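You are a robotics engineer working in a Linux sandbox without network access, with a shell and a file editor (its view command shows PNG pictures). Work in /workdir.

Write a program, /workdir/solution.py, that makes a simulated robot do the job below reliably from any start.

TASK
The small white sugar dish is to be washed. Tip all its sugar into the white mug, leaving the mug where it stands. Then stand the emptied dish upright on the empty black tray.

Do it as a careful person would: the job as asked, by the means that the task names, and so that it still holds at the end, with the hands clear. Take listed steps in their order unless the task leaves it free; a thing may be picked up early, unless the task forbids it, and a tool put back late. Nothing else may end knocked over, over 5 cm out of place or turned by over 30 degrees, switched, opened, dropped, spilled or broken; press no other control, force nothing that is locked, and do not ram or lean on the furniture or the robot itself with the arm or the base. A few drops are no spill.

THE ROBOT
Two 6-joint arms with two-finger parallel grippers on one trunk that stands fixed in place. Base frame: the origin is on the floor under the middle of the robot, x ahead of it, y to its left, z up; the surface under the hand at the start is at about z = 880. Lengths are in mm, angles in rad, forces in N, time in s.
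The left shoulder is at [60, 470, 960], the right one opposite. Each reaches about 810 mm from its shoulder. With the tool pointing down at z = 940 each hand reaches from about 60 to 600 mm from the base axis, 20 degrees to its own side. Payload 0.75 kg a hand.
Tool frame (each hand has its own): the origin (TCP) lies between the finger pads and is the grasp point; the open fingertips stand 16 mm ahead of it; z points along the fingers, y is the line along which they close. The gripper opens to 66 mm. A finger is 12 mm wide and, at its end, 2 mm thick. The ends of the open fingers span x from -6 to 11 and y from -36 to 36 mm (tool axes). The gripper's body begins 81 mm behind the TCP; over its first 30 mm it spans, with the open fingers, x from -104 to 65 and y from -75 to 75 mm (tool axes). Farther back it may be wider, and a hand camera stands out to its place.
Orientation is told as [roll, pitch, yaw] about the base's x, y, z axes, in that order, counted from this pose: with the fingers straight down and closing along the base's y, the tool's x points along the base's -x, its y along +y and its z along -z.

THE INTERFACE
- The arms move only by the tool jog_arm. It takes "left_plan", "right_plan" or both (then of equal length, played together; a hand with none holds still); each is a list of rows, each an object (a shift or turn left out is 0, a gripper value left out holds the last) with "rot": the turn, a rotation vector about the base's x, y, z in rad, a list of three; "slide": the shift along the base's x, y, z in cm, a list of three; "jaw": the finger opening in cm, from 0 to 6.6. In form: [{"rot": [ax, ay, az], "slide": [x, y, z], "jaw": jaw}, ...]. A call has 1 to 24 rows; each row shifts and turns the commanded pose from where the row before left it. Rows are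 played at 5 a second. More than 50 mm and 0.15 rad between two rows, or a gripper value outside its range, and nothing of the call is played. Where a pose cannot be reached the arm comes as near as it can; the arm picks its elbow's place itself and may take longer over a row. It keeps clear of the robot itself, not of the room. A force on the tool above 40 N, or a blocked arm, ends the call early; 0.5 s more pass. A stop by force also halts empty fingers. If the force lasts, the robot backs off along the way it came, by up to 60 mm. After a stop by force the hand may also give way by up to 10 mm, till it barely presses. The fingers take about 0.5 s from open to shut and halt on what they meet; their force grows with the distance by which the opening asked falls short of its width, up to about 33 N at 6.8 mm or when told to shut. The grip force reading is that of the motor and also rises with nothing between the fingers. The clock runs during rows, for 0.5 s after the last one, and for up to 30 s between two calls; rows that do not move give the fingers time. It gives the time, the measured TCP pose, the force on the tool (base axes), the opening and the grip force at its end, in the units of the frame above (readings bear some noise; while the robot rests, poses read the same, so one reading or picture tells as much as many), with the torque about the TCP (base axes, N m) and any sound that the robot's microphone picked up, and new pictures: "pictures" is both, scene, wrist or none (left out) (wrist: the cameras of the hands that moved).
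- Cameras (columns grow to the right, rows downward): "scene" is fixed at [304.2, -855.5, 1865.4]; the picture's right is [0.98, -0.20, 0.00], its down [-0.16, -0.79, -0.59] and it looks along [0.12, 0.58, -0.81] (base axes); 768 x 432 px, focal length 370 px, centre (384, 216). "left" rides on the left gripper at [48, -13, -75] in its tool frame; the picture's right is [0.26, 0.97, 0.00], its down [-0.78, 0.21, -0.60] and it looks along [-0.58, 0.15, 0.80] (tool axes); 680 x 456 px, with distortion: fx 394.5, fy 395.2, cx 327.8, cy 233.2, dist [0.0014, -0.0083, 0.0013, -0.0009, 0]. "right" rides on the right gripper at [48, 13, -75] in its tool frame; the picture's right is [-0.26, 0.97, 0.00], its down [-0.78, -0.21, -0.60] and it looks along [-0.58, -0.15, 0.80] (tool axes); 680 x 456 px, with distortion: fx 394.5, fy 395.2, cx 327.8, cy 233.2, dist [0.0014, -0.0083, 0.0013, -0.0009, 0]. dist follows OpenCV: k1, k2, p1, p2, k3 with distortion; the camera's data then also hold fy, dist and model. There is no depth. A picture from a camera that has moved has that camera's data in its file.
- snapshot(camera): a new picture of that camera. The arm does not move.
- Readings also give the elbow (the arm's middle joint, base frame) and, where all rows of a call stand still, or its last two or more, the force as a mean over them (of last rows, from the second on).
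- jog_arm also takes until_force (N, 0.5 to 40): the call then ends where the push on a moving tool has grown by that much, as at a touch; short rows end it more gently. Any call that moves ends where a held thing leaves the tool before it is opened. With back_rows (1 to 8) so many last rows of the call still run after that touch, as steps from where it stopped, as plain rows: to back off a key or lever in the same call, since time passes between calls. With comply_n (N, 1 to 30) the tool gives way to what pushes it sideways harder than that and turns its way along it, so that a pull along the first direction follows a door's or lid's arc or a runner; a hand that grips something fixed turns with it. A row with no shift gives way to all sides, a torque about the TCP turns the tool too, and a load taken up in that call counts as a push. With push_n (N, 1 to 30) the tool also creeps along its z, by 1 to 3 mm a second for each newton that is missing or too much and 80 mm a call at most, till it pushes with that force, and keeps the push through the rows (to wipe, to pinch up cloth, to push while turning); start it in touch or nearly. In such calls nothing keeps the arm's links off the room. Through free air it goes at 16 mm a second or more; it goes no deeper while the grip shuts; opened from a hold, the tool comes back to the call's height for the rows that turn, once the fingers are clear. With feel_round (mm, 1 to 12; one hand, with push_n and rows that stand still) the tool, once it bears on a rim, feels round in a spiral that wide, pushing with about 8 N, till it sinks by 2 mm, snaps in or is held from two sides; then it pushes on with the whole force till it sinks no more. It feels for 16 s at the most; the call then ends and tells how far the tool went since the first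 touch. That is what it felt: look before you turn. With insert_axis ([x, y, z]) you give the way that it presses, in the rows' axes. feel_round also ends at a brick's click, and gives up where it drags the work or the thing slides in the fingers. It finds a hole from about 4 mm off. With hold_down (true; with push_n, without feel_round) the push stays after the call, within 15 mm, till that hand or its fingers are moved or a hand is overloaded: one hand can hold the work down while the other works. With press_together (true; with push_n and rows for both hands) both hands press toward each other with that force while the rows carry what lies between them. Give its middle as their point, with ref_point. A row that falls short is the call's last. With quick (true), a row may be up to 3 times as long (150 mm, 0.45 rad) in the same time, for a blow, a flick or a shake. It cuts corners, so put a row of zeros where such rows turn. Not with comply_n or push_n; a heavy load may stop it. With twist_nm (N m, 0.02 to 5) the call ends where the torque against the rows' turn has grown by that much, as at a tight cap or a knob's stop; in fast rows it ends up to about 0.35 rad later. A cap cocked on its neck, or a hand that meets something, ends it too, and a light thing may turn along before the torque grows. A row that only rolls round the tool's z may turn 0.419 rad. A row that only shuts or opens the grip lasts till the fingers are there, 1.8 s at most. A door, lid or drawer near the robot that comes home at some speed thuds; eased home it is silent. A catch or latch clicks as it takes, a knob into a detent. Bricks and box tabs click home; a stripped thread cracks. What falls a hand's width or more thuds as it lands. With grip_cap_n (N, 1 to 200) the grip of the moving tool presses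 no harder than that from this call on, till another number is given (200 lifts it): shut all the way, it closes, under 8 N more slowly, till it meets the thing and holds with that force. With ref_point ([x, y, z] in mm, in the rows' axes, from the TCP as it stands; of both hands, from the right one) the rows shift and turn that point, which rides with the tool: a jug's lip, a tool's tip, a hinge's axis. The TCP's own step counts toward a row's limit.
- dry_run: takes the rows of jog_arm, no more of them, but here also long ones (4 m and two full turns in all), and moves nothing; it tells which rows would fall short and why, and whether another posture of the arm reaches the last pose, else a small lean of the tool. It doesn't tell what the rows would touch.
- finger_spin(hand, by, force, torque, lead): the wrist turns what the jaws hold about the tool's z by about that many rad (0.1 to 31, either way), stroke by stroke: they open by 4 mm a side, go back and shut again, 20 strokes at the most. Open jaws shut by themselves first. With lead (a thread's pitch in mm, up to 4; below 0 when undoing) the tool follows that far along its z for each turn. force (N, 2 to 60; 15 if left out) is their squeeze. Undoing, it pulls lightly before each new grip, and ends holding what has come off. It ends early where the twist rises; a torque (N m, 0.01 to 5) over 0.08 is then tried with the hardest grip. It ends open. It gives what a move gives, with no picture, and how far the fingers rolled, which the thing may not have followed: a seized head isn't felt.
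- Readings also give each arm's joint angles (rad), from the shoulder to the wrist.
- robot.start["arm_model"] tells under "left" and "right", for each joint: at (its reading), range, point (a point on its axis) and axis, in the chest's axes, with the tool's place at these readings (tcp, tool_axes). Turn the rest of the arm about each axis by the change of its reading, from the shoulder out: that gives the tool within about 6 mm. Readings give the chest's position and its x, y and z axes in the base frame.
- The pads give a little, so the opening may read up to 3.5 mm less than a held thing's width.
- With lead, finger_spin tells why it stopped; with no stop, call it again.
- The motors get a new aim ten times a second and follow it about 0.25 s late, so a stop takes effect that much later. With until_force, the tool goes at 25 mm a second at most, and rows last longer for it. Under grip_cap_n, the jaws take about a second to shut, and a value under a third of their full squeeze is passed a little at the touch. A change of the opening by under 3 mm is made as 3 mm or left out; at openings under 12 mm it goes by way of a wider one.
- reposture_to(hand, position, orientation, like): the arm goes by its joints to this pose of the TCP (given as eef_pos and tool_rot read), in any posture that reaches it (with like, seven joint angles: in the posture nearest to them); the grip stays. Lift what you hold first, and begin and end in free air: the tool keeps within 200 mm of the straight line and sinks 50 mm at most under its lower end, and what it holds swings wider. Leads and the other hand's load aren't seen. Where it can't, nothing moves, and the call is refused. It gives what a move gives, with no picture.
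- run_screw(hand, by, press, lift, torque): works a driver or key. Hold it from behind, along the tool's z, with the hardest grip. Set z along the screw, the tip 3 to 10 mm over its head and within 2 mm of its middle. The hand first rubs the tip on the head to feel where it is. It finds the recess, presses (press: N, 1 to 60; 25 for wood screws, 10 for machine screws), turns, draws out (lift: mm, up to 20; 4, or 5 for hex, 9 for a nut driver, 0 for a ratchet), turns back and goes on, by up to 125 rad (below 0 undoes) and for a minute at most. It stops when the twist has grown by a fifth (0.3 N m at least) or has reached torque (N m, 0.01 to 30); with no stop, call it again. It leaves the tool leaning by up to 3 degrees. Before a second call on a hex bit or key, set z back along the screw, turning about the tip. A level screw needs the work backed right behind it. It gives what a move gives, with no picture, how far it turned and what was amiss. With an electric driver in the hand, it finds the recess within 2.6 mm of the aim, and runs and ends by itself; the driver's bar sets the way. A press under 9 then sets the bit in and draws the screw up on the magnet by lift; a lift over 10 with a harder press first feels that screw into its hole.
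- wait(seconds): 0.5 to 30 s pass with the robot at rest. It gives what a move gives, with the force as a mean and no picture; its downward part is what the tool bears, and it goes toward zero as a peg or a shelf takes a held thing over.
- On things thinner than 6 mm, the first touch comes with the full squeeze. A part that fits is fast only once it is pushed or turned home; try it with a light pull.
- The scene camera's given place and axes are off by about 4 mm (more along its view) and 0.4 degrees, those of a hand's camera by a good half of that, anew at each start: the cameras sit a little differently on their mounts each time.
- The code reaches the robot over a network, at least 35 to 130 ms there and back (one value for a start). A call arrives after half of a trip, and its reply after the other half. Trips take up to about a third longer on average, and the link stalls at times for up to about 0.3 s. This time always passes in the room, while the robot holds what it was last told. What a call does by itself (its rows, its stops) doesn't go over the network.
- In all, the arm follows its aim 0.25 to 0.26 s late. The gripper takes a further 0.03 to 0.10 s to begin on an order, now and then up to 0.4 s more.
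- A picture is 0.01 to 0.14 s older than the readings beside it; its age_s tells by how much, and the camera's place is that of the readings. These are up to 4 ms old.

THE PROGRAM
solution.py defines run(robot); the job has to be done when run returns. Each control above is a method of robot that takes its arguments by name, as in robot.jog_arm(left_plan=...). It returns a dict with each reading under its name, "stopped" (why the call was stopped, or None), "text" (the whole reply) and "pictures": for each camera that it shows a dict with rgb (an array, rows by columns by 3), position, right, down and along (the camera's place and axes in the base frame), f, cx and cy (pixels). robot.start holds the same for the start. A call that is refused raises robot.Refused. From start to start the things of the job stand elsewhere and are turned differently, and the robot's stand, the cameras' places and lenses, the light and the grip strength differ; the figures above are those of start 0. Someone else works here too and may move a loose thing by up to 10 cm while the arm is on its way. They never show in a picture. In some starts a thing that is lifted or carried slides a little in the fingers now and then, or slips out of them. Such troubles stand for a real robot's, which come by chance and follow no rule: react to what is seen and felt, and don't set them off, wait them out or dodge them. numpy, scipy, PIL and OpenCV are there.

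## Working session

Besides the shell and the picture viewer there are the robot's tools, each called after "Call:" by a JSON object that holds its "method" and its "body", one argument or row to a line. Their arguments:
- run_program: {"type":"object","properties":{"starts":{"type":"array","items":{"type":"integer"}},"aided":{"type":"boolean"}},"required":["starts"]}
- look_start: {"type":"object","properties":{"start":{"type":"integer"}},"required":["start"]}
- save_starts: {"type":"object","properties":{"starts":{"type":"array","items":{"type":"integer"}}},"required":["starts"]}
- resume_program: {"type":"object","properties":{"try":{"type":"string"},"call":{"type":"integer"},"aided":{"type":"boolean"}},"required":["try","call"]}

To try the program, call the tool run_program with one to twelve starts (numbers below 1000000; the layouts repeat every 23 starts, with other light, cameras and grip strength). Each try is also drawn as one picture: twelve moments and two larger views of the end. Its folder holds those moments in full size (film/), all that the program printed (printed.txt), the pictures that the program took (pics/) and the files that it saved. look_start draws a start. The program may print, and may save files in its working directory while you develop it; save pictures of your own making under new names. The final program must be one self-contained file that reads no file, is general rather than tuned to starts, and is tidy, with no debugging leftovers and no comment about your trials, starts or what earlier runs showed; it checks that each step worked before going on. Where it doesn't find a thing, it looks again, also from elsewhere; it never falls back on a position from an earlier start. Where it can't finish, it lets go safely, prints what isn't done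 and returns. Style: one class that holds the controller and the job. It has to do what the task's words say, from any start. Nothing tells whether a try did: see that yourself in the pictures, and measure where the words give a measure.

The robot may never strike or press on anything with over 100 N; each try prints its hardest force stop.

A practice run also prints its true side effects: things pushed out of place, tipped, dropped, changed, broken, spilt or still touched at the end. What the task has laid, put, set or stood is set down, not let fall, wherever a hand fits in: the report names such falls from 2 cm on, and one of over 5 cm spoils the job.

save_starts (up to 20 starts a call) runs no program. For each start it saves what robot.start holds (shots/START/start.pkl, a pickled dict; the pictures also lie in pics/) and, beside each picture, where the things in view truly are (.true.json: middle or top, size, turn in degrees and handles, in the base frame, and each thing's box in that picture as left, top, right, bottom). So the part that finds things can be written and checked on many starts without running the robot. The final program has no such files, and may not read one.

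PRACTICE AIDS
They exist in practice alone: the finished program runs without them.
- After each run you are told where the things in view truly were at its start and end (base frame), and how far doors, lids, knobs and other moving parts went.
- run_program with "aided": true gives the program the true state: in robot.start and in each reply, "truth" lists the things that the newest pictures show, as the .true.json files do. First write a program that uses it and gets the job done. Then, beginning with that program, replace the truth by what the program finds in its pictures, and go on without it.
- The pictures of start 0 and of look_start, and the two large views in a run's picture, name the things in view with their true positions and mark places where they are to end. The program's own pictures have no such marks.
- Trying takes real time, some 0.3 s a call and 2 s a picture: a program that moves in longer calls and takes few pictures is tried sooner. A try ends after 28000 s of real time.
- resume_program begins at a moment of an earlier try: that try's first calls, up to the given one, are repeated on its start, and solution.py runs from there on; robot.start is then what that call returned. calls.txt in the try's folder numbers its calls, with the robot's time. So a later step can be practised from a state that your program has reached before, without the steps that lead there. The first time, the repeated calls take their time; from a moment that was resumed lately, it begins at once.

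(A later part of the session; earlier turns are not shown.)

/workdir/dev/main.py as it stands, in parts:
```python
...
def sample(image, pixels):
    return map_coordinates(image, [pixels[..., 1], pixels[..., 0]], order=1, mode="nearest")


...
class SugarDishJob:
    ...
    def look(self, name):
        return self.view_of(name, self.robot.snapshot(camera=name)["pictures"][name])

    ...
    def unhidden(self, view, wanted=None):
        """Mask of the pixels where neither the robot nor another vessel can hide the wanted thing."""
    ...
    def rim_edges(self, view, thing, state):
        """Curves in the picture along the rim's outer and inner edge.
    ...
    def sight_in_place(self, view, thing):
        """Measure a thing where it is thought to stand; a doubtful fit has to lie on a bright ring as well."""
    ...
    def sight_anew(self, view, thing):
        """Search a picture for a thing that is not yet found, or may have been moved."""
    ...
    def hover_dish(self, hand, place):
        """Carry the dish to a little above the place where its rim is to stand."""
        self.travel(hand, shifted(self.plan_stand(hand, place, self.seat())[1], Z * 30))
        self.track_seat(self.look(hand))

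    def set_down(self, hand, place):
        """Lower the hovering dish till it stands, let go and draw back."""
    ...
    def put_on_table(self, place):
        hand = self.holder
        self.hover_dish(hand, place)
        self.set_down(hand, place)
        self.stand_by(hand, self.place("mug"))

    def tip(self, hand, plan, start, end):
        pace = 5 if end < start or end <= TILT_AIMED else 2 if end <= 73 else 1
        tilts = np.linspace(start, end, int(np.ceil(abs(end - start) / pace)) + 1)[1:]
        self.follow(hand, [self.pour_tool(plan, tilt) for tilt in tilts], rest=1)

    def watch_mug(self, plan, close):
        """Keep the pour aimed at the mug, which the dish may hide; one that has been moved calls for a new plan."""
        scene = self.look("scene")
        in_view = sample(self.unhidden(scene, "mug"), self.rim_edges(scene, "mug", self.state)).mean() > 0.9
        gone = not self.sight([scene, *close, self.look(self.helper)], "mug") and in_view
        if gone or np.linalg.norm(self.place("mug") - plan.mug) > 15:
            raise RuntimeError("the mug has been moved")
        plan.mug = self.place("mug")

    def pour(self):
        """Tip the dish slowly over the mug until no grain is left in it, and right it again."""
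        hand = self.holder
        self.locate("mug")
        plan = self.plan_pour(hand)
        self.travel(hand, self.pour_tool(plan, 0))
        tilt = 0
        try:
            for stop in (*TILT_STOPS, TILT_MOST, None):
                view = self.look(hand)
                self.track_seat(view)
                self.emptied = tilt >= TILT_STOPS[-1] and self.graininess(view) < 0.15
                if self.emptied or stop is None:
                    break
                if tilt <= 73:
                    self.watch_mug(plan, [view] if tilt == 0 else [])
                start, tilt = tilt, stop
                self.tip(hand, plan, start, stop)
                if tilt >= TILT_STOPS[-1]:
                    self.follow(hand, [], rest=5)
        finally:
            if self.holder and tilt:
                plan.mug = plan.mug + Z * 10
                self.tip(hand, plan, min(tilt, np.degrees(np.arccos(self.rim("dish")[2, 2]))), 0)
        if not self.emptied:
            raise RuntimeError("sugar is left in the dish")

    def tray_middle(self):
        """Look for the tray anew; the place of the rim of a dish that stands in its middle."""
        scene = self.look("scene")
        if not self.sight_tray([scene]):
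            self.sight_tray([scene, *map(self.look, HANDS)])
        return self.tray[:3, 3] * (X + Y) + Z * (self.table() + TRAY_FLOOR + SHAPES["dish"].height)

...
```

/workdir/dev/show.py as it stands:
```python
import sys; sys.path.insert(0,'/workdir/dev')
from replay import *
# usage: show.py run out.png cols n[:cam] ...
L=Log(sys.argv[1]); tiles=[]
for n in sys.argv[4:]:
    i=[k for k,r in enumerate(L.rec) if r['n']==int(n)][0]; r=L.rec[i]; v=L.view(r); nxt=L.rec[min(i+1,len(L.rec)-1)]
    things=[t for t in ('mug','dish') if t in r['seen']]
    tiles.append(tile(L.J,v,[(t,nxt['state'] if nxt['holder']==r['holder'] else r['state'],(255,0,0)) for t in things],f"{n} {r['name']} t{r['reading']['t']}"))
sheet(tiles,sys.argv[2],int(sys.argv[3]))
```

View /tmp/a.png

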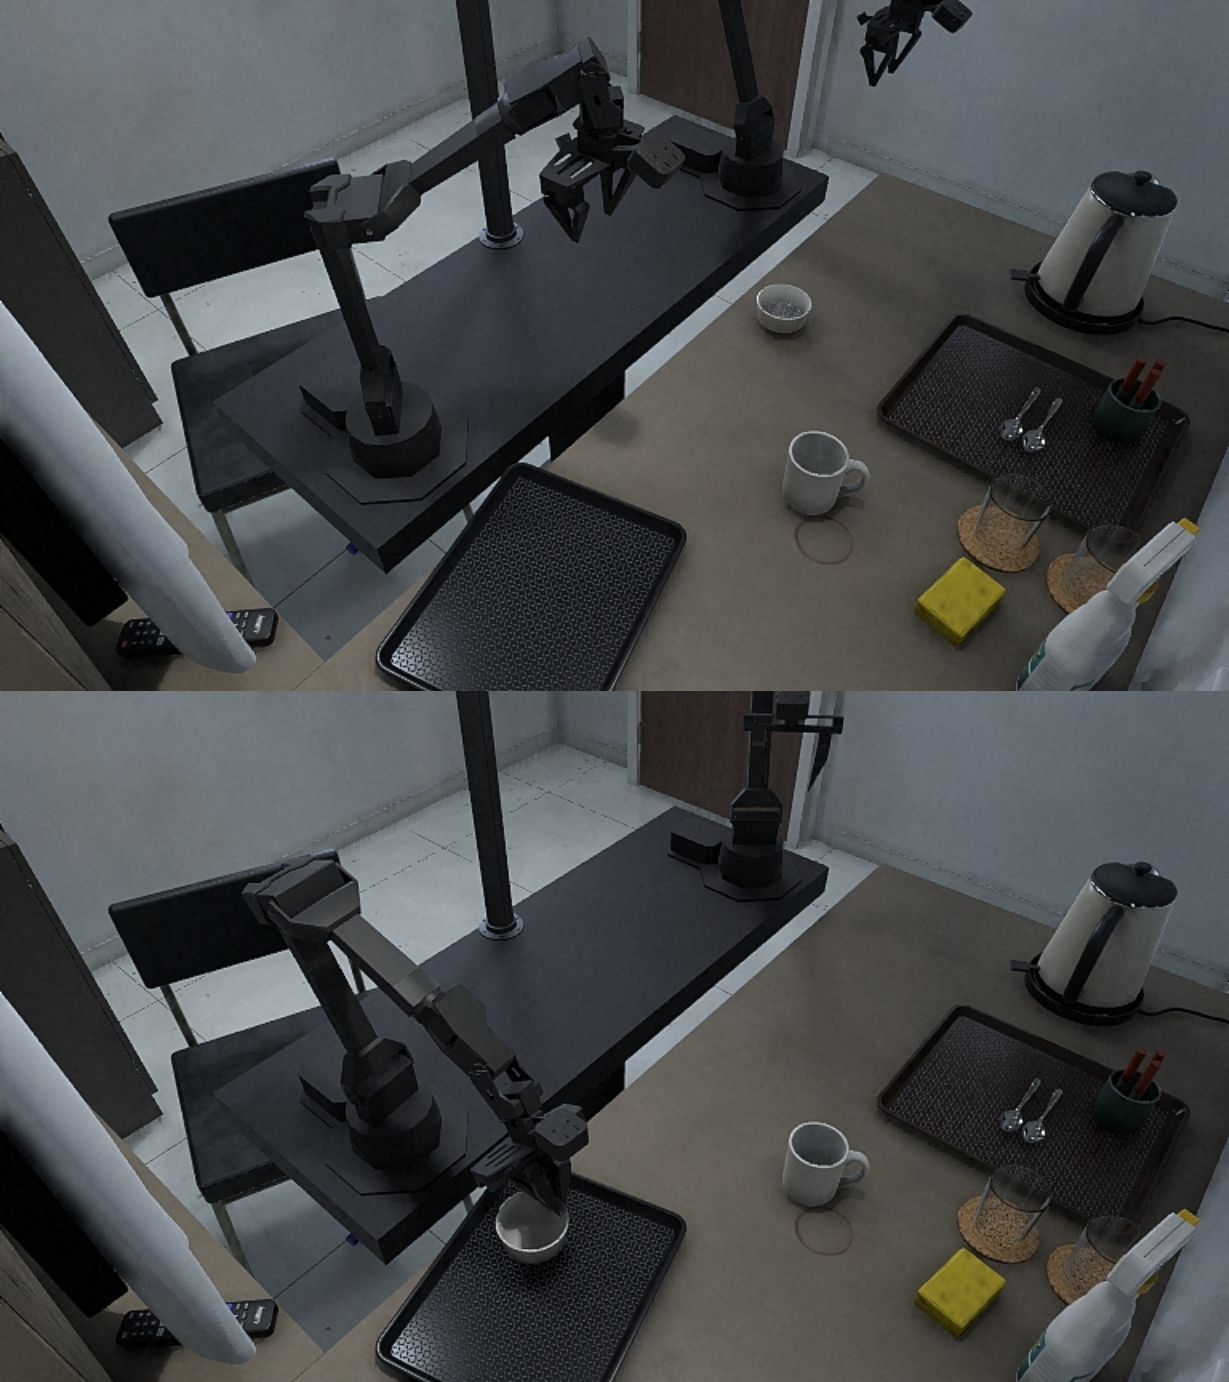

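```bash
cd /workdir; grep -n "mug" runs/012_start17/log.txt | cut -c1-200 | tail -32; grep -n "seat" runs/012_start28/log.txt | cut -c1-220 | head -12
```

```text
2:[  0   0.0]   #0 scene mug anew OK  ring0.99 ([100 100] s1.00 u0.3) [ 547.3 -148.2  968.2] err [-1.3 -0.5  0.2] tilt 0.0/0
10:[  5   4.8]   #4 scene mug OK  ([100 100] s1.00 u0.2) [ 547.4 -144.6  968.4] err [-1.3  3.1  0.4] tilt 0.0/0
11:[  5   4.8]   #5 right mug OK  ([100 100] s1.00 u0.8) [ 544.9 -144.6  969.1] err [-3.8  3.1  1.1] tilt 0.0/0
15:[  8   9.4]   #7 scene mug OK  ([100 100] s1.00 u0.2) [ 544.5 -143.4  969.1] err [-4.1  4.2  1.1] tilt 0.0/0
19:[ 11  14.2]   #10 scene mug OK  ([100 100] s1.00 u0.1) [ 548.5 -140.3  969. ] err [-0.1  7.3  1. ] tilt 0.0/0
20:[ 11  14.2]   #11 left mug --  ([40 36] s1.00 u1.5) [ 548.5 -140.3  969. ] err [-0.1  7.3  1. ] tilt 0.0/0
26:[ 15  19.5]   #14 scene mug OK  ([100 100] s1.00 u0.1) [ 547.8 -138.   969. ] err [-0.8  9.7  1. ] tilt 0.0/0
27:[ 15  19.5]   #15 left mug --  ([ 0 62] s0.38 u4.5) [ 547.8 -138.   969. ] err [-0.8  9.7  1. ] tilt 0.0/0
32:[ 19  22.5]   #18 scene mug OK  ([100 100] s1.00 u0.1) [ 546.9 -136.6  968.3] err [-1.8 11.   0.3] tilt 0.0/0
58:[ 39  48.7]   #38 scene mug OK  ([100 100] s1.00 u0.1) [ 546.2 -134.6  969.2] err [-2.4 13.   1.2] tilt 0.0/0
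59:[ 39  48.7]   #39 left mug --  ([64 48] s1.00 u2.3) [ 546.2 -134.6  969.2] err [-2.4 13.   1.2] tilt 0.0/0
62:[ 39  48.7] inspect right mug
64:[ 42  52.6]   #41 scene mug OK  ([100 100] s1.00 u0.1) [ 546.2 -134.5  969.1] err [-2.4 13.2  1.1] tilt 0.0/0
65:[ 42  52.6]   #42 right mug OK  ([100 100] s1.00 u1.9) [ 544.3 -137.3  969.3] err [-4.4 10.4  1.3] tilt 0.0/0
68:[ 45  57.5]   #44 scene mug OK  ([100 100] s1.00 u0.1) [ 544.3 -137.2  969.3] err [-4.4 10.5  1.3] tilt 0.0/0
69:[ 45  57.5]   #45 right mug OK  ([100 100] s1.00 u2.4) [ 541.4 -140.4  969.5] err [-7.3  7.2  1.5] tilt 0.0/0
74:[ 48  62.7]   #47 scene mug OK  ([100 100] s1.00 u0.1) [ 541.3 -140.4  969.5] err [-7.3  7.3  1.5] tilt 0.0/0
78:[ 51  67.7]   #50 scene mug OK  ([100 100] s1.00 u0.1) [ 543.  -143.3  969.3] err [-5.6  4.4  1.3] tilt 0.0/0
84:[ 55  72.7]   #54 scene mug OK  ([100 100] s1.00 u0.1) [ 544.2 -144.9  968.5] err [-4.4  2.7  0.5] tilt 0.0/0
88:[ 58  74.6]   #57 scene mug OK  ([100 100] s1.00 u0.0) [ 544.4 -144.9  967.7] err [-4.3  2.8 -0.3] tilt 0.0/0
97:[ 63  81.2] locate mug
98:[ 64  81.2]   #64 scene mug OK  ([100 100] s1.00 u0.1) [ 544.7 -144.9  967.4] err [-4.   2.8 -0.6] tilt 0.0/0
103:[ 69  87.3]   #68 scene mug OK  ([74 98] s0.85 u0.2) ring0.85 [ 544.7 -144.9  967.4] err [-3.9  2.8 -0.6] tilt 0.0/0
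104:[ 69  87.3]   #67 right mug --  ([100 100] s0.33 u1.3) [ 544.7 -144.9  967.4] err [-3.9  2.8 -0.6] tilt 0.0/0
105:[ 69  87.3]   #69 left mug --  ([50 56] s0.78 u3.7) [ 544.7 -144.9  967.4] err [-3.9  2.8 -0.6] tilt 0.0/0
108:[ 73  90.3]   #72 scene mug OK  ([75 93] s0.49 u0.1) ring0.62 [ 544.7 -144.9  967.4] err [-3.9  2.8 -0.6] tilt 0.0/0
109:[ 73  90.3]   #73 left mug --  ([40 79] s0.72 u3.6) [ 544.7 -144.9  967.4] err [-3.9  2.8 -0.6] tilt 0.0/0
112:[ 77  92.8]   #77 left mug --  ([ 6 87] s0.64 u3.0) [ 544.7 -144.9  967.4] err [-3.9  2.8 -0.6] tilt 0.0/0
113:[ 77  92.8]   #77 left mug anew OK  ring0.64 ([38 89] s0.66 u0.2) [ 536.1 -139.   967.4] err [-12.5   8.6  -0.6] tilt 0.0/0
116:[ 81  95.6]   #81 left mug OK  ([33 95] s0.54 u0.2) ring0.61 [ 536.2 -138.9  967.4] err [-12.5   8.8  -0.6] tilt 0.0/0
119:[ 85  98.1]   #85 left mug OK  ([32 95] s0.50 u0.1) ring0.58 [ 536.1 -138.8  967.4] err [-12.5   8.8  -0.6] tilt 0.0/0
36:[ 21  27.5]   left seat --  ([  7  65 100] s1.00 u1.3) ([ 5 47 90] s1.00 u1.4) ([22 53 65] s1.00 u3.2) [-0.3  0.1 -0.5  0.   0.   0. ] err [ 4.9 -2.3 -4.6] tilt 0.3/5 w 3.8 grain 0.089
38:[ 23  30.4]   left seat --  ([  3  48 100] s1.00 u1.3) ([ 0 47 77] s1.00 u1.4) ([28 43 62] s1.00 u3.1) [-0.3  0.1 -0.5  0.   0.   0. ] err [ 5.1 -2.  -4.9] tilt 0.7/5 w 3.4 grain 0.083
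43:[ 27  36.8]   left seat OK  ([ 48  63 100] s1.00 u5.0) ([ 48  50 100] s1.00 u3.7) ([ 58  65 100] s1.00 u2.5) [ 2.6  0.6 10.8  1.5 -7.  -0.5] err [ 6.3 -4.2 -7.3] tilt 7.3/13 w 2.3 grain 0.873
46:[ 29  39.4]   left seat OK  ([ 30  32 100] s1.00 u4.0) ([ 87  83 100] s1.00 u2.0) [  3.4   0.2   8.    0.8 -11.8  -0.3] err [ 5.4 -2.4 -4.9] tilt 4.8/6 w 2.3 grain 0.827
93:[ 60  83.8]   right seat OK  ([ 93  75 100] s0.98 u2.6) [ 0.7  1.3  1.3  2.   0.1 -1.3] err [ 3.9  1.5 -3.9] tilt 2.2/3 w 4.9 grain 0.225
95:[ 62  86.1]   right seat OK  ([ 95  81 100] s0.97 u0.9) [ 0.7  1.6  0.5  2.4 -0.5 -1.4] err [ 4.   0.6 -3.1] tilt 2.6/3 w 4.9 grain 0.211
102:[ 66  93.2]   right seat OK  ([14 43 13] s0.98 u1.7) ([100  83  98] s1.00 u4.3) ([97 75 97] s0.99 u1.6) [-1.5  1.5  2.9  4.4 -4.2 -2.8] err [ 1.1 -0.9 -3.7] tilt 5.3/6 w 3.8 grain 0.344
107:[ 70  97.0]   right seat OK  ([100  82 100] s0.99 u0.3) [-1.5  1.5  3.   4.4 -4.2 -2.8] err [ 2.1 -1.  -4.9] tilt 29.5/29 w 3.8 grain 0.345
111:[ 74  99.8]   right seat OK  ([100  85 100] s0.99 u0.6) [-1.6  1.5  3.2  4.4 -4.2 -2.9] err [ 2.1 -0.6 -4.9] tilt 52.0/51 w 3.8 grain 0.408
115:[ 78 102.8]   right seat OK  ([ 98  90 100] s1.00 u0.7) [-1.7  1.5  3.3  4.5 -4.3 -2.9] err [ 1.6 -0.3 -5.2] tilt 63.8/63 w 3.8 grain 0.543
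119:[ 82 105.6]   right seat OK  ([ 98  88 100] s1.00 u0.5) [-1.7  1.5  3.4  4.5 -4.3 -2.9] err [ 1.3  0.6 -5.2] tilt 73.0/72 w 3.8 grain 0.564
123:[ 86 108.8]   right seat OK  ([ 95  90 100] s1.00 u0.5) [-1.8  1.5  3.5  4.6 -4.3 -2.9] err [ 1.7  0.8 -4.6] tilt 79.9/79 w 3.8 grain 0.766
```

```bash
cd /workdir; cp dev/main.py dev/main_v3.py; python - <<'E'
s=open('dev/main.py').read()
old=s[s.index("    def watch_mug(self, plan, close):"):s.index("    def pour(self):")]
new='''    def watch_mug(self, plan, close):
        """Keep the pour aimed at the mug, which the dish may hide; one that has been moved calls for a new plan."""
        scene = self.look("scene")
        views = [scene, *close, self.look(self.helper)]
        if not sum(self.sight_in_place(view, "mug") for view in views):
            before = self.state.copy(), self.covariance.copy()
            in_view = sample(self.unhidden(scene, "mug"), self.rim_edges(scene, "mug", self.state)).mean() > 0.9
            found = any(self.sight_anew(view, "mug") for view in views)
            if np.linalg.norm(self.place("mug") - plan.mug) > 18 or (in_view and not found):
                raise RuntimeError("the mug has been moved")
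            self.state, self.covariance = before
        plan.mug = self.place("mug")

'''
s=s.replace(old,new)
old='''        self.hover_dish(hand, place)
        if np.linalg.norm(self.tray_middle() - place) > 35:
            raise RuntimeError("the tray has been moved")
        self.set_down(hand, place)
'''
new='''        self.hover_dish(hand, place)
        middle = self.tray_middle()
        if np.linalg.norm(middle - place) > 20:
            place = middle
            self.hover_dish(hand, place)
        self.set_down(hand, place)
'''
assert old in s
s=s.replace(old,new)
open('dev/main.py','w').write(s)
E
cat dev/main.py dev/debug.py > solution.py
```

```text
(no output)
```

Call:
{"method": "run_program", "body": {
  "starts": [29,31,32,33,34,35,36,37,38,39,40,41],
  "aided": true
}}

```text
start 29: the program ran to its end; ended at 122 s after 100 calls; force stops 0; side effects: none; picture: runs/013_start29/film.png
truly, at the start (base frame, mm): sugar dish middle [370.0, 92.0, 903.0], turned 127.0 degrees; mug middle [601.0, -173.0, 924.0], turned 29.0 degrees; black tray top [417.0, -528.0, 884.0], turned -75.0 degrees; kettle switch middle [633.0, 413.0, 918.0], turned to 0.0 degrees (shut 0.0, open 14.0); kettle lid middle [731.0, 465.0, 1095.0], turned to -0.0 degrees (shut 0.0, open 82.0)
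truly, at the end (base frame, mm): sugar dish middle [432.0, -526.0, 906.0], turned 53.0 degrees; mug middle [601.0, -173.0, 924.0], turned 29.0 degrees; black tray top [417.0, -528.0, 884.0], turned -76.0 degrees; serving tray middle [417.0, -528.0, 889.0], turned -76.0 degrees
truly, parts that move: kettle switch turns from 0 (shut) to 14 (open) degrees: 0 at the start, 0 to 0 on the way, 0 at the end; kettle lid turns from 0 (shut) to 82 (open) degrees: -0 at the start, -0 to -0 on the way, -0 at the end; top drawer slides from 0 (shut) to 370 (open) mm: 0 at the start, 0 to 0 on the way, 0 at the end; spray bottle trigger turns from 0 (shut) to 20 (open) degrees: -0 at the start, -0 to -0 on the way, -0 at the end
Done: the sugar is in the mug and the dish stands on the black tray.
F 29;

start 31: the program ran to its end; ended at 99 s after 83 calls; force stops 0; side effects: none; picture: runs/013_start31/film.png
truly, at the start (base frame, mm): sugar dish middle [303.0, 117.0, 903.0], turned 0.0 degrees; mug middle [337.0, -171.0, 924.0], turned -167.0 degrees; black tray top [428.0, -432.0, 884.0], turned -76.0 degrees; kettle switch middle [583.0, 463.0, 918.0], turned to 0.0 degrees (shut 0.0, open 14.0); serving tray middle [428.0, -432.0, 889.0], turned -76.0 degrees; kettle lid middle [681.0, 515.0, 1095.0], turned to -0.0 degrees (shut 0.0, open 82.0); kettle middle [680.0, 487.0, 994.0], turned -90.0 degrees
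truly, at the end (base frame, mm): sugar dish middle [439.0, -423.0, 906.0], turned -55.0 degrees; mug middle [337.0, -171.0, 924.0], turned -167.0 degrees; black tray top [428.0, -432.0, 884.0], turned -77.0 degrees; serving tray middle [428.0, -432.0, 889.0], turned -77.0 degrees
truly, parts that move: kettle switch turns from 0 (shut) to 14 (open) degrees: 0 at the start, 0 to 0 on the way, 0 at the end; kettle lid turns from 0 (shut) to 82 (open) degrees: -0 at the start, -0 to -0 on the way, -0 at the end; top drawer slides from 0 (shut) to 370 (open) mm: 0 at the start, 0 to 0 on the way, 0 at the end
Done: the sugar is in the mug and the dish stands on the black tray.
F 30; slide z1 r-4 @33

start 32: the program ran to its end; ended at 153 s after 122 calls; force stops 0; side effects: none; picture: runs/013_start32/film.png
truly, at the start (base frame, mm): sugar dish middle [385.0, 175.0, 903.0], turned -140.0 degrees; mug middle [440.0, -172.0, 924.0], turned -166.0 degrees; black tray top [490.0, -496.0, 884.0], turned 26.0 degrees; kettle switch middle [634.0, 462.0, 918.0], turned to 0.0 degrees (shut 0.0, open 14.0); serving tray middle [490.0, -496.0, 889.0], turned 26.0 degrees; kettle lid middle [731.0, 514.0, 1095.0], turned to -0.0 degrees (shut 0.0, open 82.0)
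truly, at the end (base frame, mm): sugar dish middle [481.0, -490.0, 906.0], turned 153.0 degrees; mug middle [440.0, -172.0, 924.0], turned -166.0 degrees; black tray top [490.0, -496.0, 884.0], turned 26.0 degrees; serving tray middle [490.0, -496.0, 889.0], turned 26.0 degrees
truly, parts that move: kettle switch turns from 0 (shut) to 14 (open) degrees: 0 at the start, 0 to 0 on the way, 0 at the end; kettle lid turns from 0 (shut) to 82 (open) degrees: -0 at the start, -0 to -0 on the way, -0 at the end; top drawer slides from 0 (shut) to 370 (open) mm: 0 at the start, 0 to 0 on the way, 0 at the end
Done: the sugar is in the mug and the dish stands on the black tray.
F 30; seat lost @23; slide z1 r-4 @72; slide z0 r-7 @105

start 33: the program ran to its end; ended at 101 s after 82 calls; force stops 0; side effects: none; picture: runs/013_start33/film.png
truly, at the start (base frame, mm): sugar dish middle [381.0, 12.0, 903.0], turned 67.0 degrees; mug middle [393.0, -130.0, 924.0], turned -98.0 degrees; black tray top [506.0, -466.0, 884.0], turned 101.0 degrees; kettle switch middle [633.0, 413.0, 918.0], turned to 0.0 degrees (shut 0.0, open 14.0); serving tray middle [506.0, -466.0, 889.0], turned 101.0 degrees
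truly, at the end (base frame, mm): sugar dish middle [502.0, -468.0, 906.0], turned 29.0 degrees; mug middle [393.0, -130.0, 924.0], turned -98.0 degrees; black tray top [506.0, -466.0, 884.0], turned 101.0 degrees; serving tray middle [506.0, -466.0, 889.0], turned 101.0 degrees
truly, parts that move: kettle switch turns from 0 (shut) to 14 (open) degrees: 0 at the start, 0 to 0 on the way, 0 at the end; top drawer slides from 0 (shut) to 370 (open) mm: 0 at the start, 0 to 0 on the way, 0 at the end
Done: the sugar is in the mug and the dish stands on the black tray.
F 25;

start 34: the program ran to its end; ended at 140 s after 115 calls; force stops 0; side effects: none; picture: runs/013_start34/film.png
truly, at the start (base frame, mm): sugar dish middle [516.0, 100.0, 903.0], turned 68.0 degrees; mug middle [516.0, -104.0, 924.0], turned 139.0 degrees; black tray top [472.0, -385.0, 884.0], turned 178.0 degrees; serving tray middle [472.0, -385.0, 889.0], turned 178.0 degrees; kettle switch middle [633.0, 413.0, 918.0], turned to 0.0 degrees (shut 0.0, open 14.0); kettle lid middle [731.0, 465.0, 1095.0], turned to -0.0 degrees (shut 0.0, open 82.0)
truly, at the end (base frame, mm): sugar dish middle [480.0, -387.0, 906.0], turned 13.0 degrees; mug middle [516.0, -104.0, 924.0], turned 139.0 degrees; black tray top [472.0, -385.0, 884.0], turned 178.0 degrees; serving tray middle [472.0, -385.0, 889.0], turned 178.0 degrees
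truly, parts that move: kettle switch turns from 0 (shut) to 14 (open) degrees: 0 at the start, 0 to 0 on the way, 0 at the end; kettle lid turns from 0 (shut) to 82 (open) degrees: -0 at the start, -0 to -0 on the way, -0 at the end; top drawer slides from 0 (shut) to 370 (open) mm: 0 at the start, 0 to 0 on the way, 0 at the end; spray bottle trigger turns from 0 (shut) to 20 (open) degrees: -0 at the start, -0 to -0 on the way, -0 at the end
Done: the sugar is in the mug and the dish stands on the black tray.
F 30;

start 35: the program ran to its end; ended at 149 s after 115 calls; force stops 0; side effects: none; picture: runs/013_start35/film.png
truly, at the start (base frame, mm): sugar dish middle [506.0, 125.0, 903.0], turned 84.0 degrees; mug middle [409.0, -228.0, 924.0], turned 175.0 degrees; black tray top [501.0, -473.0, 884.0], turned -24.0 degrees; kettle switch middle [634.0, 412.0, 918.0], turned to 0.0 degrees (shut 0.0, open 14.0); serving tray middle [501.0, -473.0, 889.0], turned -24.0 degrees; kettle lid middle [731.0, 464.0, 1095.0], turned to -0.0 degrees (shut 0.0, open 82.0)
truly, at the end (base frame, mm): sugar dish middle [509.0, -476.0, 906.0], turned 24.0 degrees; mug middle [409.0, -228.0, 924.0], turned 175.0 degrees; black tray top [501.0, -473.0, 884.0], turned -24.0 degrees; serving tray middle [501.0, -473.0, 889.0], turned -24.0 degrees
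truly, parts that move: kettle switch turns from 0 (shut) to 14 (open) degrees: 0 at the start, 0 to 0 on the way, 0 at the end; kettle lid turns from 0 (shut) to 82 (open) degrees: -0 at the start, -0 to -0 on the way, -0 at the end; top drawer slides from 0 (shut) to 370 (open) mm: 0 at the start, 0 to 0 on the way, 0 at the end
Done: the sugar is in the mug and the dish stands on the black tray.
F 30; seat lost @21; slide z1 r-8 @66; slide z1 r-3 @86; slide z-0 r-4 @97; seat lost @103; seat lost @106

start 36: the program ran to its end; ended at 106 s after 86 calls; force stops 0; side effects: none; picture: runs/013_start36/film.png
truly, at the start (base frame, mm): sugar dish middle [348.0, 131.0, 903.0], turned -82.0 degrees; mug middle [467.0, -135.0, 924.0], turned -171.0 degrees; black tray top [491.0, -391.0, 884.0], turned 72.0 degrees; kettle switch middle [634.0, 462.0, 918.0], turned to 0.0 degrees (shut 0.0, open 14.0); serving tray middle [491.0, -391.0, 889.0], turned 72.0 degrees
truly, at the end (base frame, mm): sugar dish middle [506.0, -394.0, 906.0], turned -144.0 degrees; mug middle [467.0, -135.0, 924.0], turned -171.0 degrees; black tray top [491.0, -391.0, 884.0], turned 72.0 degrees; serving tray middle [491.0, -391.0, 889.0], turned 72.0 degrees
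truly, parts that move: kettle switch turns from 0 (shut) to 14 (open) degrees: 0 at the start, 0 to 0 on the way, 0 at the end; top drawer slides from 0 (shut) to 370 (open) mm: 0 at the start, 0 to 0 on the way, 0 at the end
Done: the sugar is in the mug and the dish stands on the black tray.
F 30; slide z0 r-8 @34; slide z0 r-4 @56; seat lost @71; seat lost @77

start 37: the program ran to its end; ended at 98 s after 82 calls; force stops 0; side effects: none; picture: runs/013_start37/film.png
truly, at the start (base frame, mm): sugar dish middle [389.0, 124.0, 903.0], turned 168.0 degrees; mug middle [574.0, -202.0, 924.0], turned 34.0 degrees; black tray top [440.0, -548.0, 884.0], turned -21.0 degrees; kettle switch middle [634.0, 412.0, 918.0], turned to 0.0 degrees (shut 0.0, open 14.0); kettle lid middle [731.0, 464.0, 1095.0], turned to -0.0 degrees (shut 0.0, open 82.0); serving tray middle [440.0, -548.0, 889.0], turned -21.0 degrees
truly, at the end (base frame, mm): sugar dish middle [450.0, -546.0, 906.0], turned 87.0 degrees; mug middle [574.0, -202.0, 924.0], turned 34.0 degrees; black tray top [440.0, -548.0, 884.0], turned -21.0 degrees; serving tray middle [440.0, -548.0, 889.0], turned -21.0 degrees
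truly, parts that move: kettle switch turns from 0 (shut) to 14 (open) degrees: 0 at the start, 0 to 0 on the way, 0 at the end; kettle lid turns from 0 (shut) to 82 (open) degrees: -0 at the start, -0 to -0 on the way, -0 at the end; top drawer slides from 0 (shut) to 370 (open) mm: 0 at the start, 0 to 0 on the way, 0 at the end; spray bottle trigger turns from 0 (shut) to 20 (open) degrees: -0 at the start, -0 to -0 on the way, -0 at the end
Done: the sugar is in the mug and the dish stands on the black tray.
F 31;

start 38: the program ran to its end; ended at 148 s after 115 calls; force stops 0; side effects: none; picture: runs/013_start38/film.png
truly, at the start (base frame, mm): sugar dish middle [359.0, 159.0, 903.0], turned -70.0 degrees; mug middle [353.0, -134.0, 924.0], turned -30.0 degrees; black tray top [432.0, -440.0, 884.0], turned -100.0 degrees; kettle switch middle [584.0, 462.0, 918.0], turned to 0.0 degrees (shut 0.0, open 14.0); serving tray middle [432.0, -440.0, 889.0], turned -100.0 degrees; kettle middle [680.0, 486.0, 994.0], turned -90.0 degrees
truly, at the end (base frame, mm): sugar dish middle [432.0, -433.0, 906.0], turned -146.0 degrees; mug middle [353.0, -134.0, 924.0], turned -30.0 degrees; black tray top [432.0, -440.0, 884.0], turned -100.0 degrees; serving tray middle [432.0, -440.0, 889.0], turned -100.0 degrees
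truly, parts that move: kettle switch turns from 0 (shut) to 14 (open) degrees: 0 at the start, 0 to 0 on the way, 0 at the end; kettle lid turns from 0 (shut) to 82 (open) degrees: -0 at the start, -0 to -0 on the way, -0 at the end; top drawer slides from 0 (shut) to 370 (open) mm: 0 at the start, 0 to 0 on the way, 0 at the end
Done: the sugar is in the mug and the dish stands on the black tray.
F 28; seat lost @23; slide z7 r1 @27; slide z0 r-6 @66; slide z1 r-3 @70; slide z0 r-5 @94

start 39: the program ran to its end; ended at 98 s after 81 calls; force stops 0; side effects: none; picture: runs/013_start39/film.png
truly, at the start (base frame, mm): sugar dish middle [402.0, 22.0, 903.0], turned 54.0 degrees; mug middle [458.0, -131.0, 924.0], turned -95.0 degrees; black tray top [496.0, -461.0, 884.0], turned 58.0 degrees; kettle switch middle [633.0, 463.0, 918.0], turned to 0.0 degrees (shut 0.0, open 14.0)
truly, at the end (base frame, mm): sugar dish middle [501.0, -454.0, 906.0], turned 2.0 degrees; mug middle [458.0, -131.0, 924.0], turned -95.0 degrees; black tray top [496.0, -461.0, 884.0], turned 58.0 degrees; serving tray middle [496.0, -461.0, 889.0], turned 58.0 degrees
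truly, parts that move: kettle switch turns from 0 (shut) to 14 (open) degrees: 0 at the start, 0 to 0 on the way, 0 at the end; top drawer slides from 0 (shut) to 370 (open) mm: 0 at the start, 0 to 0 on the way, 0 at the end
Done: the sugar is in the mug and the dish stands on the black tray.
F 28;

start 40: the program ran to its end; ended at 144 s after 120 calls; force stops 0; side effects: none; picture: runs/013_start40/film.png
truly, at the start (base frame, mm): sugar dish middle [493.0, 144.0, 903.0], turned 169.0 degrees; mug middle [542.0, -133.0, 924.0], turned 113.0 degrees; black tray top [505.0, -511.0, 884.0], turned -129.0 degrees; kettle switch middle [634.0, 462.0, 918.0], turned to 0.0 degrees (shut 0.0, open 14.0)
truly, at the end (base frame, mm): sugar dish middle [508.0, -508.0, 906.0], turned 98.0 degrees; mug middle [542.0, -133.0, 924.0], turned 113.0 degrees; black tray top [505.0, -511.0, 884.0], turned -129.0 degrees; serving tray middle [505.0, -511.0, 889.0], turned -129.0 degrees
truly, parts that move: kettle switch turns from 0 (shut) to 14 (open) degrees: 0 at the start, 0 to 0 on the way, 0 at the end; kettle lid turns from 0 (shut) to 82 (open) degrees: -0 at the start, -0 to -0 on the way, -0 at the end; spray bottle trigger turns from 0 (shut) to 20 (open) degrees: -0 at the start, -0 to -0 on the way, -0 at the end
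Done: the sugar is in the mug and the dish stands on the black tray.
F 31; slide z1 r-5 @29; slide z1 r-4 @69; slide z1 r-5 @100

start 41: the program ran to its end; ended at 109 s after 90 calls; force stops 0; side effects: none; picture: runs/013_start41/film.png
truly, at the start (base frame, mm): sugar dish middle [459.0, 5.0, 903.0], turned 139.0 degrees; mug middle [427.0, -133.0, 924.0], turned 91.0 degrees; black tray top [399.0, -438.0, 884.0], turned 1.0 degrees; kettle switch middle [584.0, 462.0, 918.0], turned to 0.0 degrees (shut 0.0, open 14.0); serving tray middle [399.0, -438.0, 889.0], turned 1.0 degrees; kettle lid middle [681.0, 514.0, 1095.0], turned to -0.0 degrees (shut 0.0, open 82.0); kettle middle [680.0, 486.0, 994.0], turned -90.0 degrees
truly, at the end (base frame, mm): sugar dish middle [416.0, -427.0, 906.0], turned 100.0 degrees; mug middle [427.0, -133.0, 924.0], turned 91.0 degrees; black tray top [399.0, -438.0, 884.0], turned 1.0 degrees; serving tray middle [399.0, -438.0, 889.0], turned 1.0 degrees
truly, parts that move: kettle switch turns from 0 (shut) to 14 (open) degrees: 0 at the start, 0 to 0 on the way, 0 at the end; kettle lid turns from 0 (shut) to 82 (open) degrees: -0 at the start, -0 to -0 on the way, -0 at the end; spray bottle trigger turns from 0 (shut) to 20 (open) degrees: -0 at the start, -0 to -0 on the way, -0 at the end
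Done: the sugar is in the mug and the dish stands on the black tray.
F 29; slide z1 r-4 @69
```

```bash
cd /workdir; grep -E "seat|set_down|pour" runs/013_start35/log.txt | cut -c1-230 | tail -22; echo; grep -E "seat|set_down|pour" runs/013_start36/log.txt | cut -c1-230; python dev/show.py 013_start36 /tmp/a.png 3 34 56 68 71 77 81
```

```text
[ 21  26.8]   left seat --  ([ 29  57 100] s0.96 u1.1) ([ 21  60 100] s0.96 u1.0) ([ 2 50 79] s0.96 u2.0) [ 0.4 -0.1  0.5  0.   0.   0. ] err [ 3.1 -4.4 -0.7] tilt 0.3/2 w 4.8 grain 0.031
[ 23  29.5]   left seat OK  ([ 78  97 100] s0.86 u1.4) [ 1.6 -0.6 -0.5 -0.3 -1.2 -0.5] err [ 1.  -4.2 -0.7] tilt 0.8/1 w 4.6 grain 0.085
[ 27  35.3]   left seat OK  ([ 87  91 100] s0.86 u0.6) [ 1.7 -0.7 -0.8 -0.4 -1.5 -0.6] err [-0.5 -3.9 -0.4] tilt 0.3/0 w 4.6 grain 0.089
[ 27  35.3] set_down left
[ 29  37.0]   left seat OK  ([ 87  97 100] s0.84 u0.4) [ 1.7 -0.7 -0.9 -0.4 -1.6 -0.6] err [-0.1 -4.2  0.3] tilt 0.4/0 w 4.6 grain 0.078
[ 60  81.9]   right seat OK  ([ 90  76 100] s0.72 u2.1) [ 1.6  1.4 -0.6  0.9  0.   0.1] err [ 2.4 -2.4 -0.1] tilt 0.6/0 w 4.4 grain 0.022
[ 62  84.2]   right seat OK  ([ 96  69 100] s0.72 u0.6) [ 1.6  1.6 -1.   1.1 -0.3  0.1] err [ 2.2 -2.3  0.6] tilt 0.7/0 w 4.4 grain 0.018
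[ 62  84.2] pour
[ 66  91.0]   right seat OK  ([33 37 97] s0.71 u4.1) ([61 88 93] s0.72 u3.1) ([80 85 93] s0.73 u1.8) [ 2.1  1.3 -0.1  0.4 -8.   0.3] err [ 2.6 -1.6  2.3] tilt 8.4/8 w 3.4 grain 0.296
[ 70  94.6]   right seat OK  ([96 77 93] s0.73 u1.1) [ 2.   1.1  0.7 -0.1 -7.7  0.4] err [ 2.3 -2.7  0.6] tilt 30.1/31 w 3.4 grain 0.336
[ 74  97.2]   right seat OK  ([100  92  90] s0.73 u1.1) [ 1.9  0.9  1.4 -0.4 -7.6  0.4] err [ 2.6 -3.6 -1.1] tilt 52.1/52 w 3.6 grain 0.563
[ 78 100.1]   right seat OK  ([100  87  87] s0.73 u0.8) [ 1.7  0.7  1.8 -0.6 -7.5  0.5] err [ 3.3 -4.  -1.8] tilt 64.0/64 w 3.6 grain 0.708
[ 82 102.8]   right seat OK  ([ 94  85 100] s0.74 u0.6) [ 1.7  0.6  2.1 -0.7 -7.4  0.5] err [ 2.6 -3.  -3. ] tilt 73.2/73 w 3.6 grain 0.729
[ 86 105.9]   right seat OK  ([98 56  0] s0.76 u5.8) ([100  80 100] s0.76 u1.5) [  1.4   0.6   3.5  -0.7 -10.7   0.5] err [ 4.1 -2.9 -2.6] tilt 77.9/77 w 2.9 grain 0.905
[ 88 108.6]   right seat OK  ([100  78 100] s0.77 u0.7) [  1.3   0.5   3.8  -0.8 -10.5   0.5] err [ 3.9 -2.6 -2. ] tilt 87.0/86 w 2.9 grain 0.919
[ 90 111.2]   right seat OK  ([ 98  75 100] s0.77 u0.5) [  1.3   0.4   4.   -0.8 -10.4   0.4] err [ 3.5 -1.8 -2.8] tilt 93.9/93 w 2.9 grain 0.999
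[ 92 113.9]   right seat OK  ([100  75 100] s0.78 u0.4) [  1.3   0.4   4.2  -0.8 -10.4   0.4] err [ 3.9 -2.  -2.6] tilt 102.1/101 w 2.9 grain 0.808
[ 94 116.9]   right seat OK  ([100  75 100] s0.78 u0.3) [  1.2   0.3   4.3  -0.7 -10.4   0.4] err [ 3.7 -1.  -2.8] tilt 110.9/110 w 2.7 grain 0.003
[ 97 121.7]   right seat OK  ([100  69  21] s0.78 u6.3) ([100  78 100] s0.78 u1.3) [  1.5   0.2   4.   -0.8 -14.    0.5] err [ 3.9 -0.8 -2.2] tilt 118.9/118 w 2.3 grain 0.016
[103 134.0]   right seat --  ([31 18 47] s0.78 u1.3) ([67 58 30] s0.89 u5.0) ([55 72 36] s0.92 u2.7) [  1.5   0.2   4.   -0.8 -14.    0.5] err [ 2.4 -2.2  7.6] tilt 0.4/5 w 2.1 grain 0.069
[104 134.0] set_down right
[106 136.5]   right seat --  ([15  5 47] s0.78 u0.9) ([56 48 48] s0.89 u4.4) ([65 52 44] s0.93 u2.1) [  1.5   0.2   4.   -0.8 -14.    0.5] err [ 1.9 -2.4  7.2] tilt 0.3/5 w 2.1 grain 0.080

[ 28  36.2]   right seat OK  ([ 91  68 100] s0.79 u1.5) [ 2.   1.1  1.3  0.2 -0.3  0.3] err [ 6.2 -1.3 -1.3] tilt 0.4/2 w 4.5 grain 0.191
[ 30  38.5]   right seat OK  ([ 74  77 100] s0.79 u2.1) ([ 92  73 100] s0.78 u0.9) [ 2.4  1.2  0.5 -0.1 -1.   0.6] err [ 6.3 -1.7 -1.2] tilt 0.4/1 w 4.5 grain 0.179
[ 30  38.5] pour
[ 34  45.3]   right seat OK  ([30 39 93] s0.77 u2.7) ([89 79 97] s0.79 u3.3) [ 2.9  1.   0.7 -1.  -9.3  0.8] err [ 3.5 -1.   0.3] tilt 9.2/9 w 3.6 grain 0.384
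[ 38  48.7]   right seat OK  ([ 96  79 100] s0.79 u0.9) [ 2.7  0.8  1.4 -1.4 -9.1  0.8] err [ 5.3 -2.8  0.1] tilt 29.7/30 w 3.6 grain 0.398
[ 42  51.4]   right seat OK  ([100  74 100] s0.81 u0.9) [ 2.5  0.7  1.8 -1.6 -9.1  0.8] err [ 5.6 -2.5 -1.1] tilt 52.1/52 w 3.6 grain 0.556
[ 46  54.2]   right seat OK  ([100  80 100] s0.81 u0.7) [ 2.4  0.7  2.2 -1.6 -9.   0.8] err [ 4.8 -1.6 -1.6] tilt 64.0/64 w 3.6 grain 0.744
[ 50  56.9]   right seat OK  ([100  80 100] s0.81 u0.6) [ 2.2  0.6  2.4 -1.7 -8.9  0.8] err [ 5.4 -1.8 -1. ] tilt 73.0/72 w 3.6 grain 0.819
[ 54  60.0]   right seat OK  ([100  80 100] s0.81 u0.5) [ 2.2  0.6  2.6 -1.7 -8.9  0.7] err [ 4.9 -2.  -2.2] tilt 80.0/79 w 3.6 grain 0.915
[ 56  62.5]   right seat OK  ([100  78   6] s0.83 u6.1) ([100  80 100] s0.83 u1.3) [  2.1   0.5   3.   -1.5 -12.6   0.7] err [ 4.8 -1.4 -1.4] tilt 84.9/84 w 3.1 grain 0.995
[ 58  65.2]   right seat OK  ([100  80 100] s0.83 u0.3) [  2.    0.5   3.   -1.5 -12.6   0.7] err [ 5.4 -2.4 -1.6] tilt 93.8/93 w 3.1 grain 0.989
[ 60  67.9]   right seat OK  ([100  80 100] s0.83 u0.2) [  2.1   0.5   3.1  -1.5 -12.6   0.8] err [ 5.5 -1.8 -1.7] tilt 101.9/101 w 3.1 grain 0.765
[ 62  70.8]   right seat OK  ([100  83 100] s0.83 u0.2) [  2.    0.4   3.1  -1.5 -12.6   0.8] err [ 4.9 -2.  -1.5] tilt 111.2/111 w 3.1 grain 0.003
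[ 65  75.6]   right seat OK  ([100  85 100] s0.83 u0.2) [  2.    0.4   3.1  -1.5 -12.7   0.8] err [ 5.2 -1.5 -1. ] tilt 121.0/120 w 3.1 grain 0.014
[ 71  87.5]   right seat --  ([30 10 53] s0.83 u4.7) ([45 72 55] s1.00 u4.1) ([48 68 55] s1.00 u1.9) [  2.    0.4   3.1  -1.5 -12.7   0.8] err [ 2.8 -2.8  1.9] tilt 0.2/7 w 2.2 grain 0.018
[ 72  87.5] set_down right
[ 77  92.8]   right seat --  ([39 10 38] s0.83 u4.3) ([50 65 55] s1.00 u4.1) ([57 62 47] s1.00 u2.0) [  2.    0.4   3.1  -1.5 -12.7   0.8] err [ 2.6 -2.   1.4] tilt 0.1/7 w 2.2 grain 0.016Traceback (most recent call last):
  File "/workdir/dev/show.py", line 6, in <module>
    i=[k for k,r in enumerate(L.rec) if r['n']==int(n)][0]; r=L.rec[i]; v=L.view(r); nxt=L.rec[min(i+1,len(L.rec)-1)]
      ~~~~~~~~~~~~~~~~~~~~~~~~~~~~~~~~~~~~~~~~~~~~~~~~~^^^
IndexError: list index out of range
```

```bash
cd /workdir; python dev/show.py 013_start36 /tmp/a.png 3 30 34 65 71 77; python dev/show.py 013_start35 /tmp/b.png 3 97 103 106; python -c "
import cv2,numpy as np
a=cv2.imread('/tmp/a.png');b=cv2.imread('/tmp/b.png');print(a.shape,b.shape)
cv2.imwrite('/tmp/a.png',np.vstack([a,b]))"; cat dev/show.py
```

```text
(912, 2040, 3) (456, 2040, 3)
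import sys; sys.path.insert(0,'/workdir/dev')
from replay import *
# usage: show.py run out.png cols n[:cam] ...
L=Log(sys.argv[1]); tiles=[]
for n in sys.argv[4:]:
    i=[k for k,r in enumerate(L.rec) if r['n']==int(n)][0]; r=L.rec[i]; v=L.view(r); nxt=L.rec[min(i+1,len(L.rec)-1)]
    things=[t for t in ('mug','dish') if t in r['seen']]
    tiles.append(tile(L.J,v,[(t,nxt['state'] if nxt['holder']==r['holder'] else r['state'],(255,0,0)) for t in things],f"{n} {r['name']} t{r['reading']['t']}"))
sheet(tiles,sys.argv[2],int(sys.argv[3]))
```

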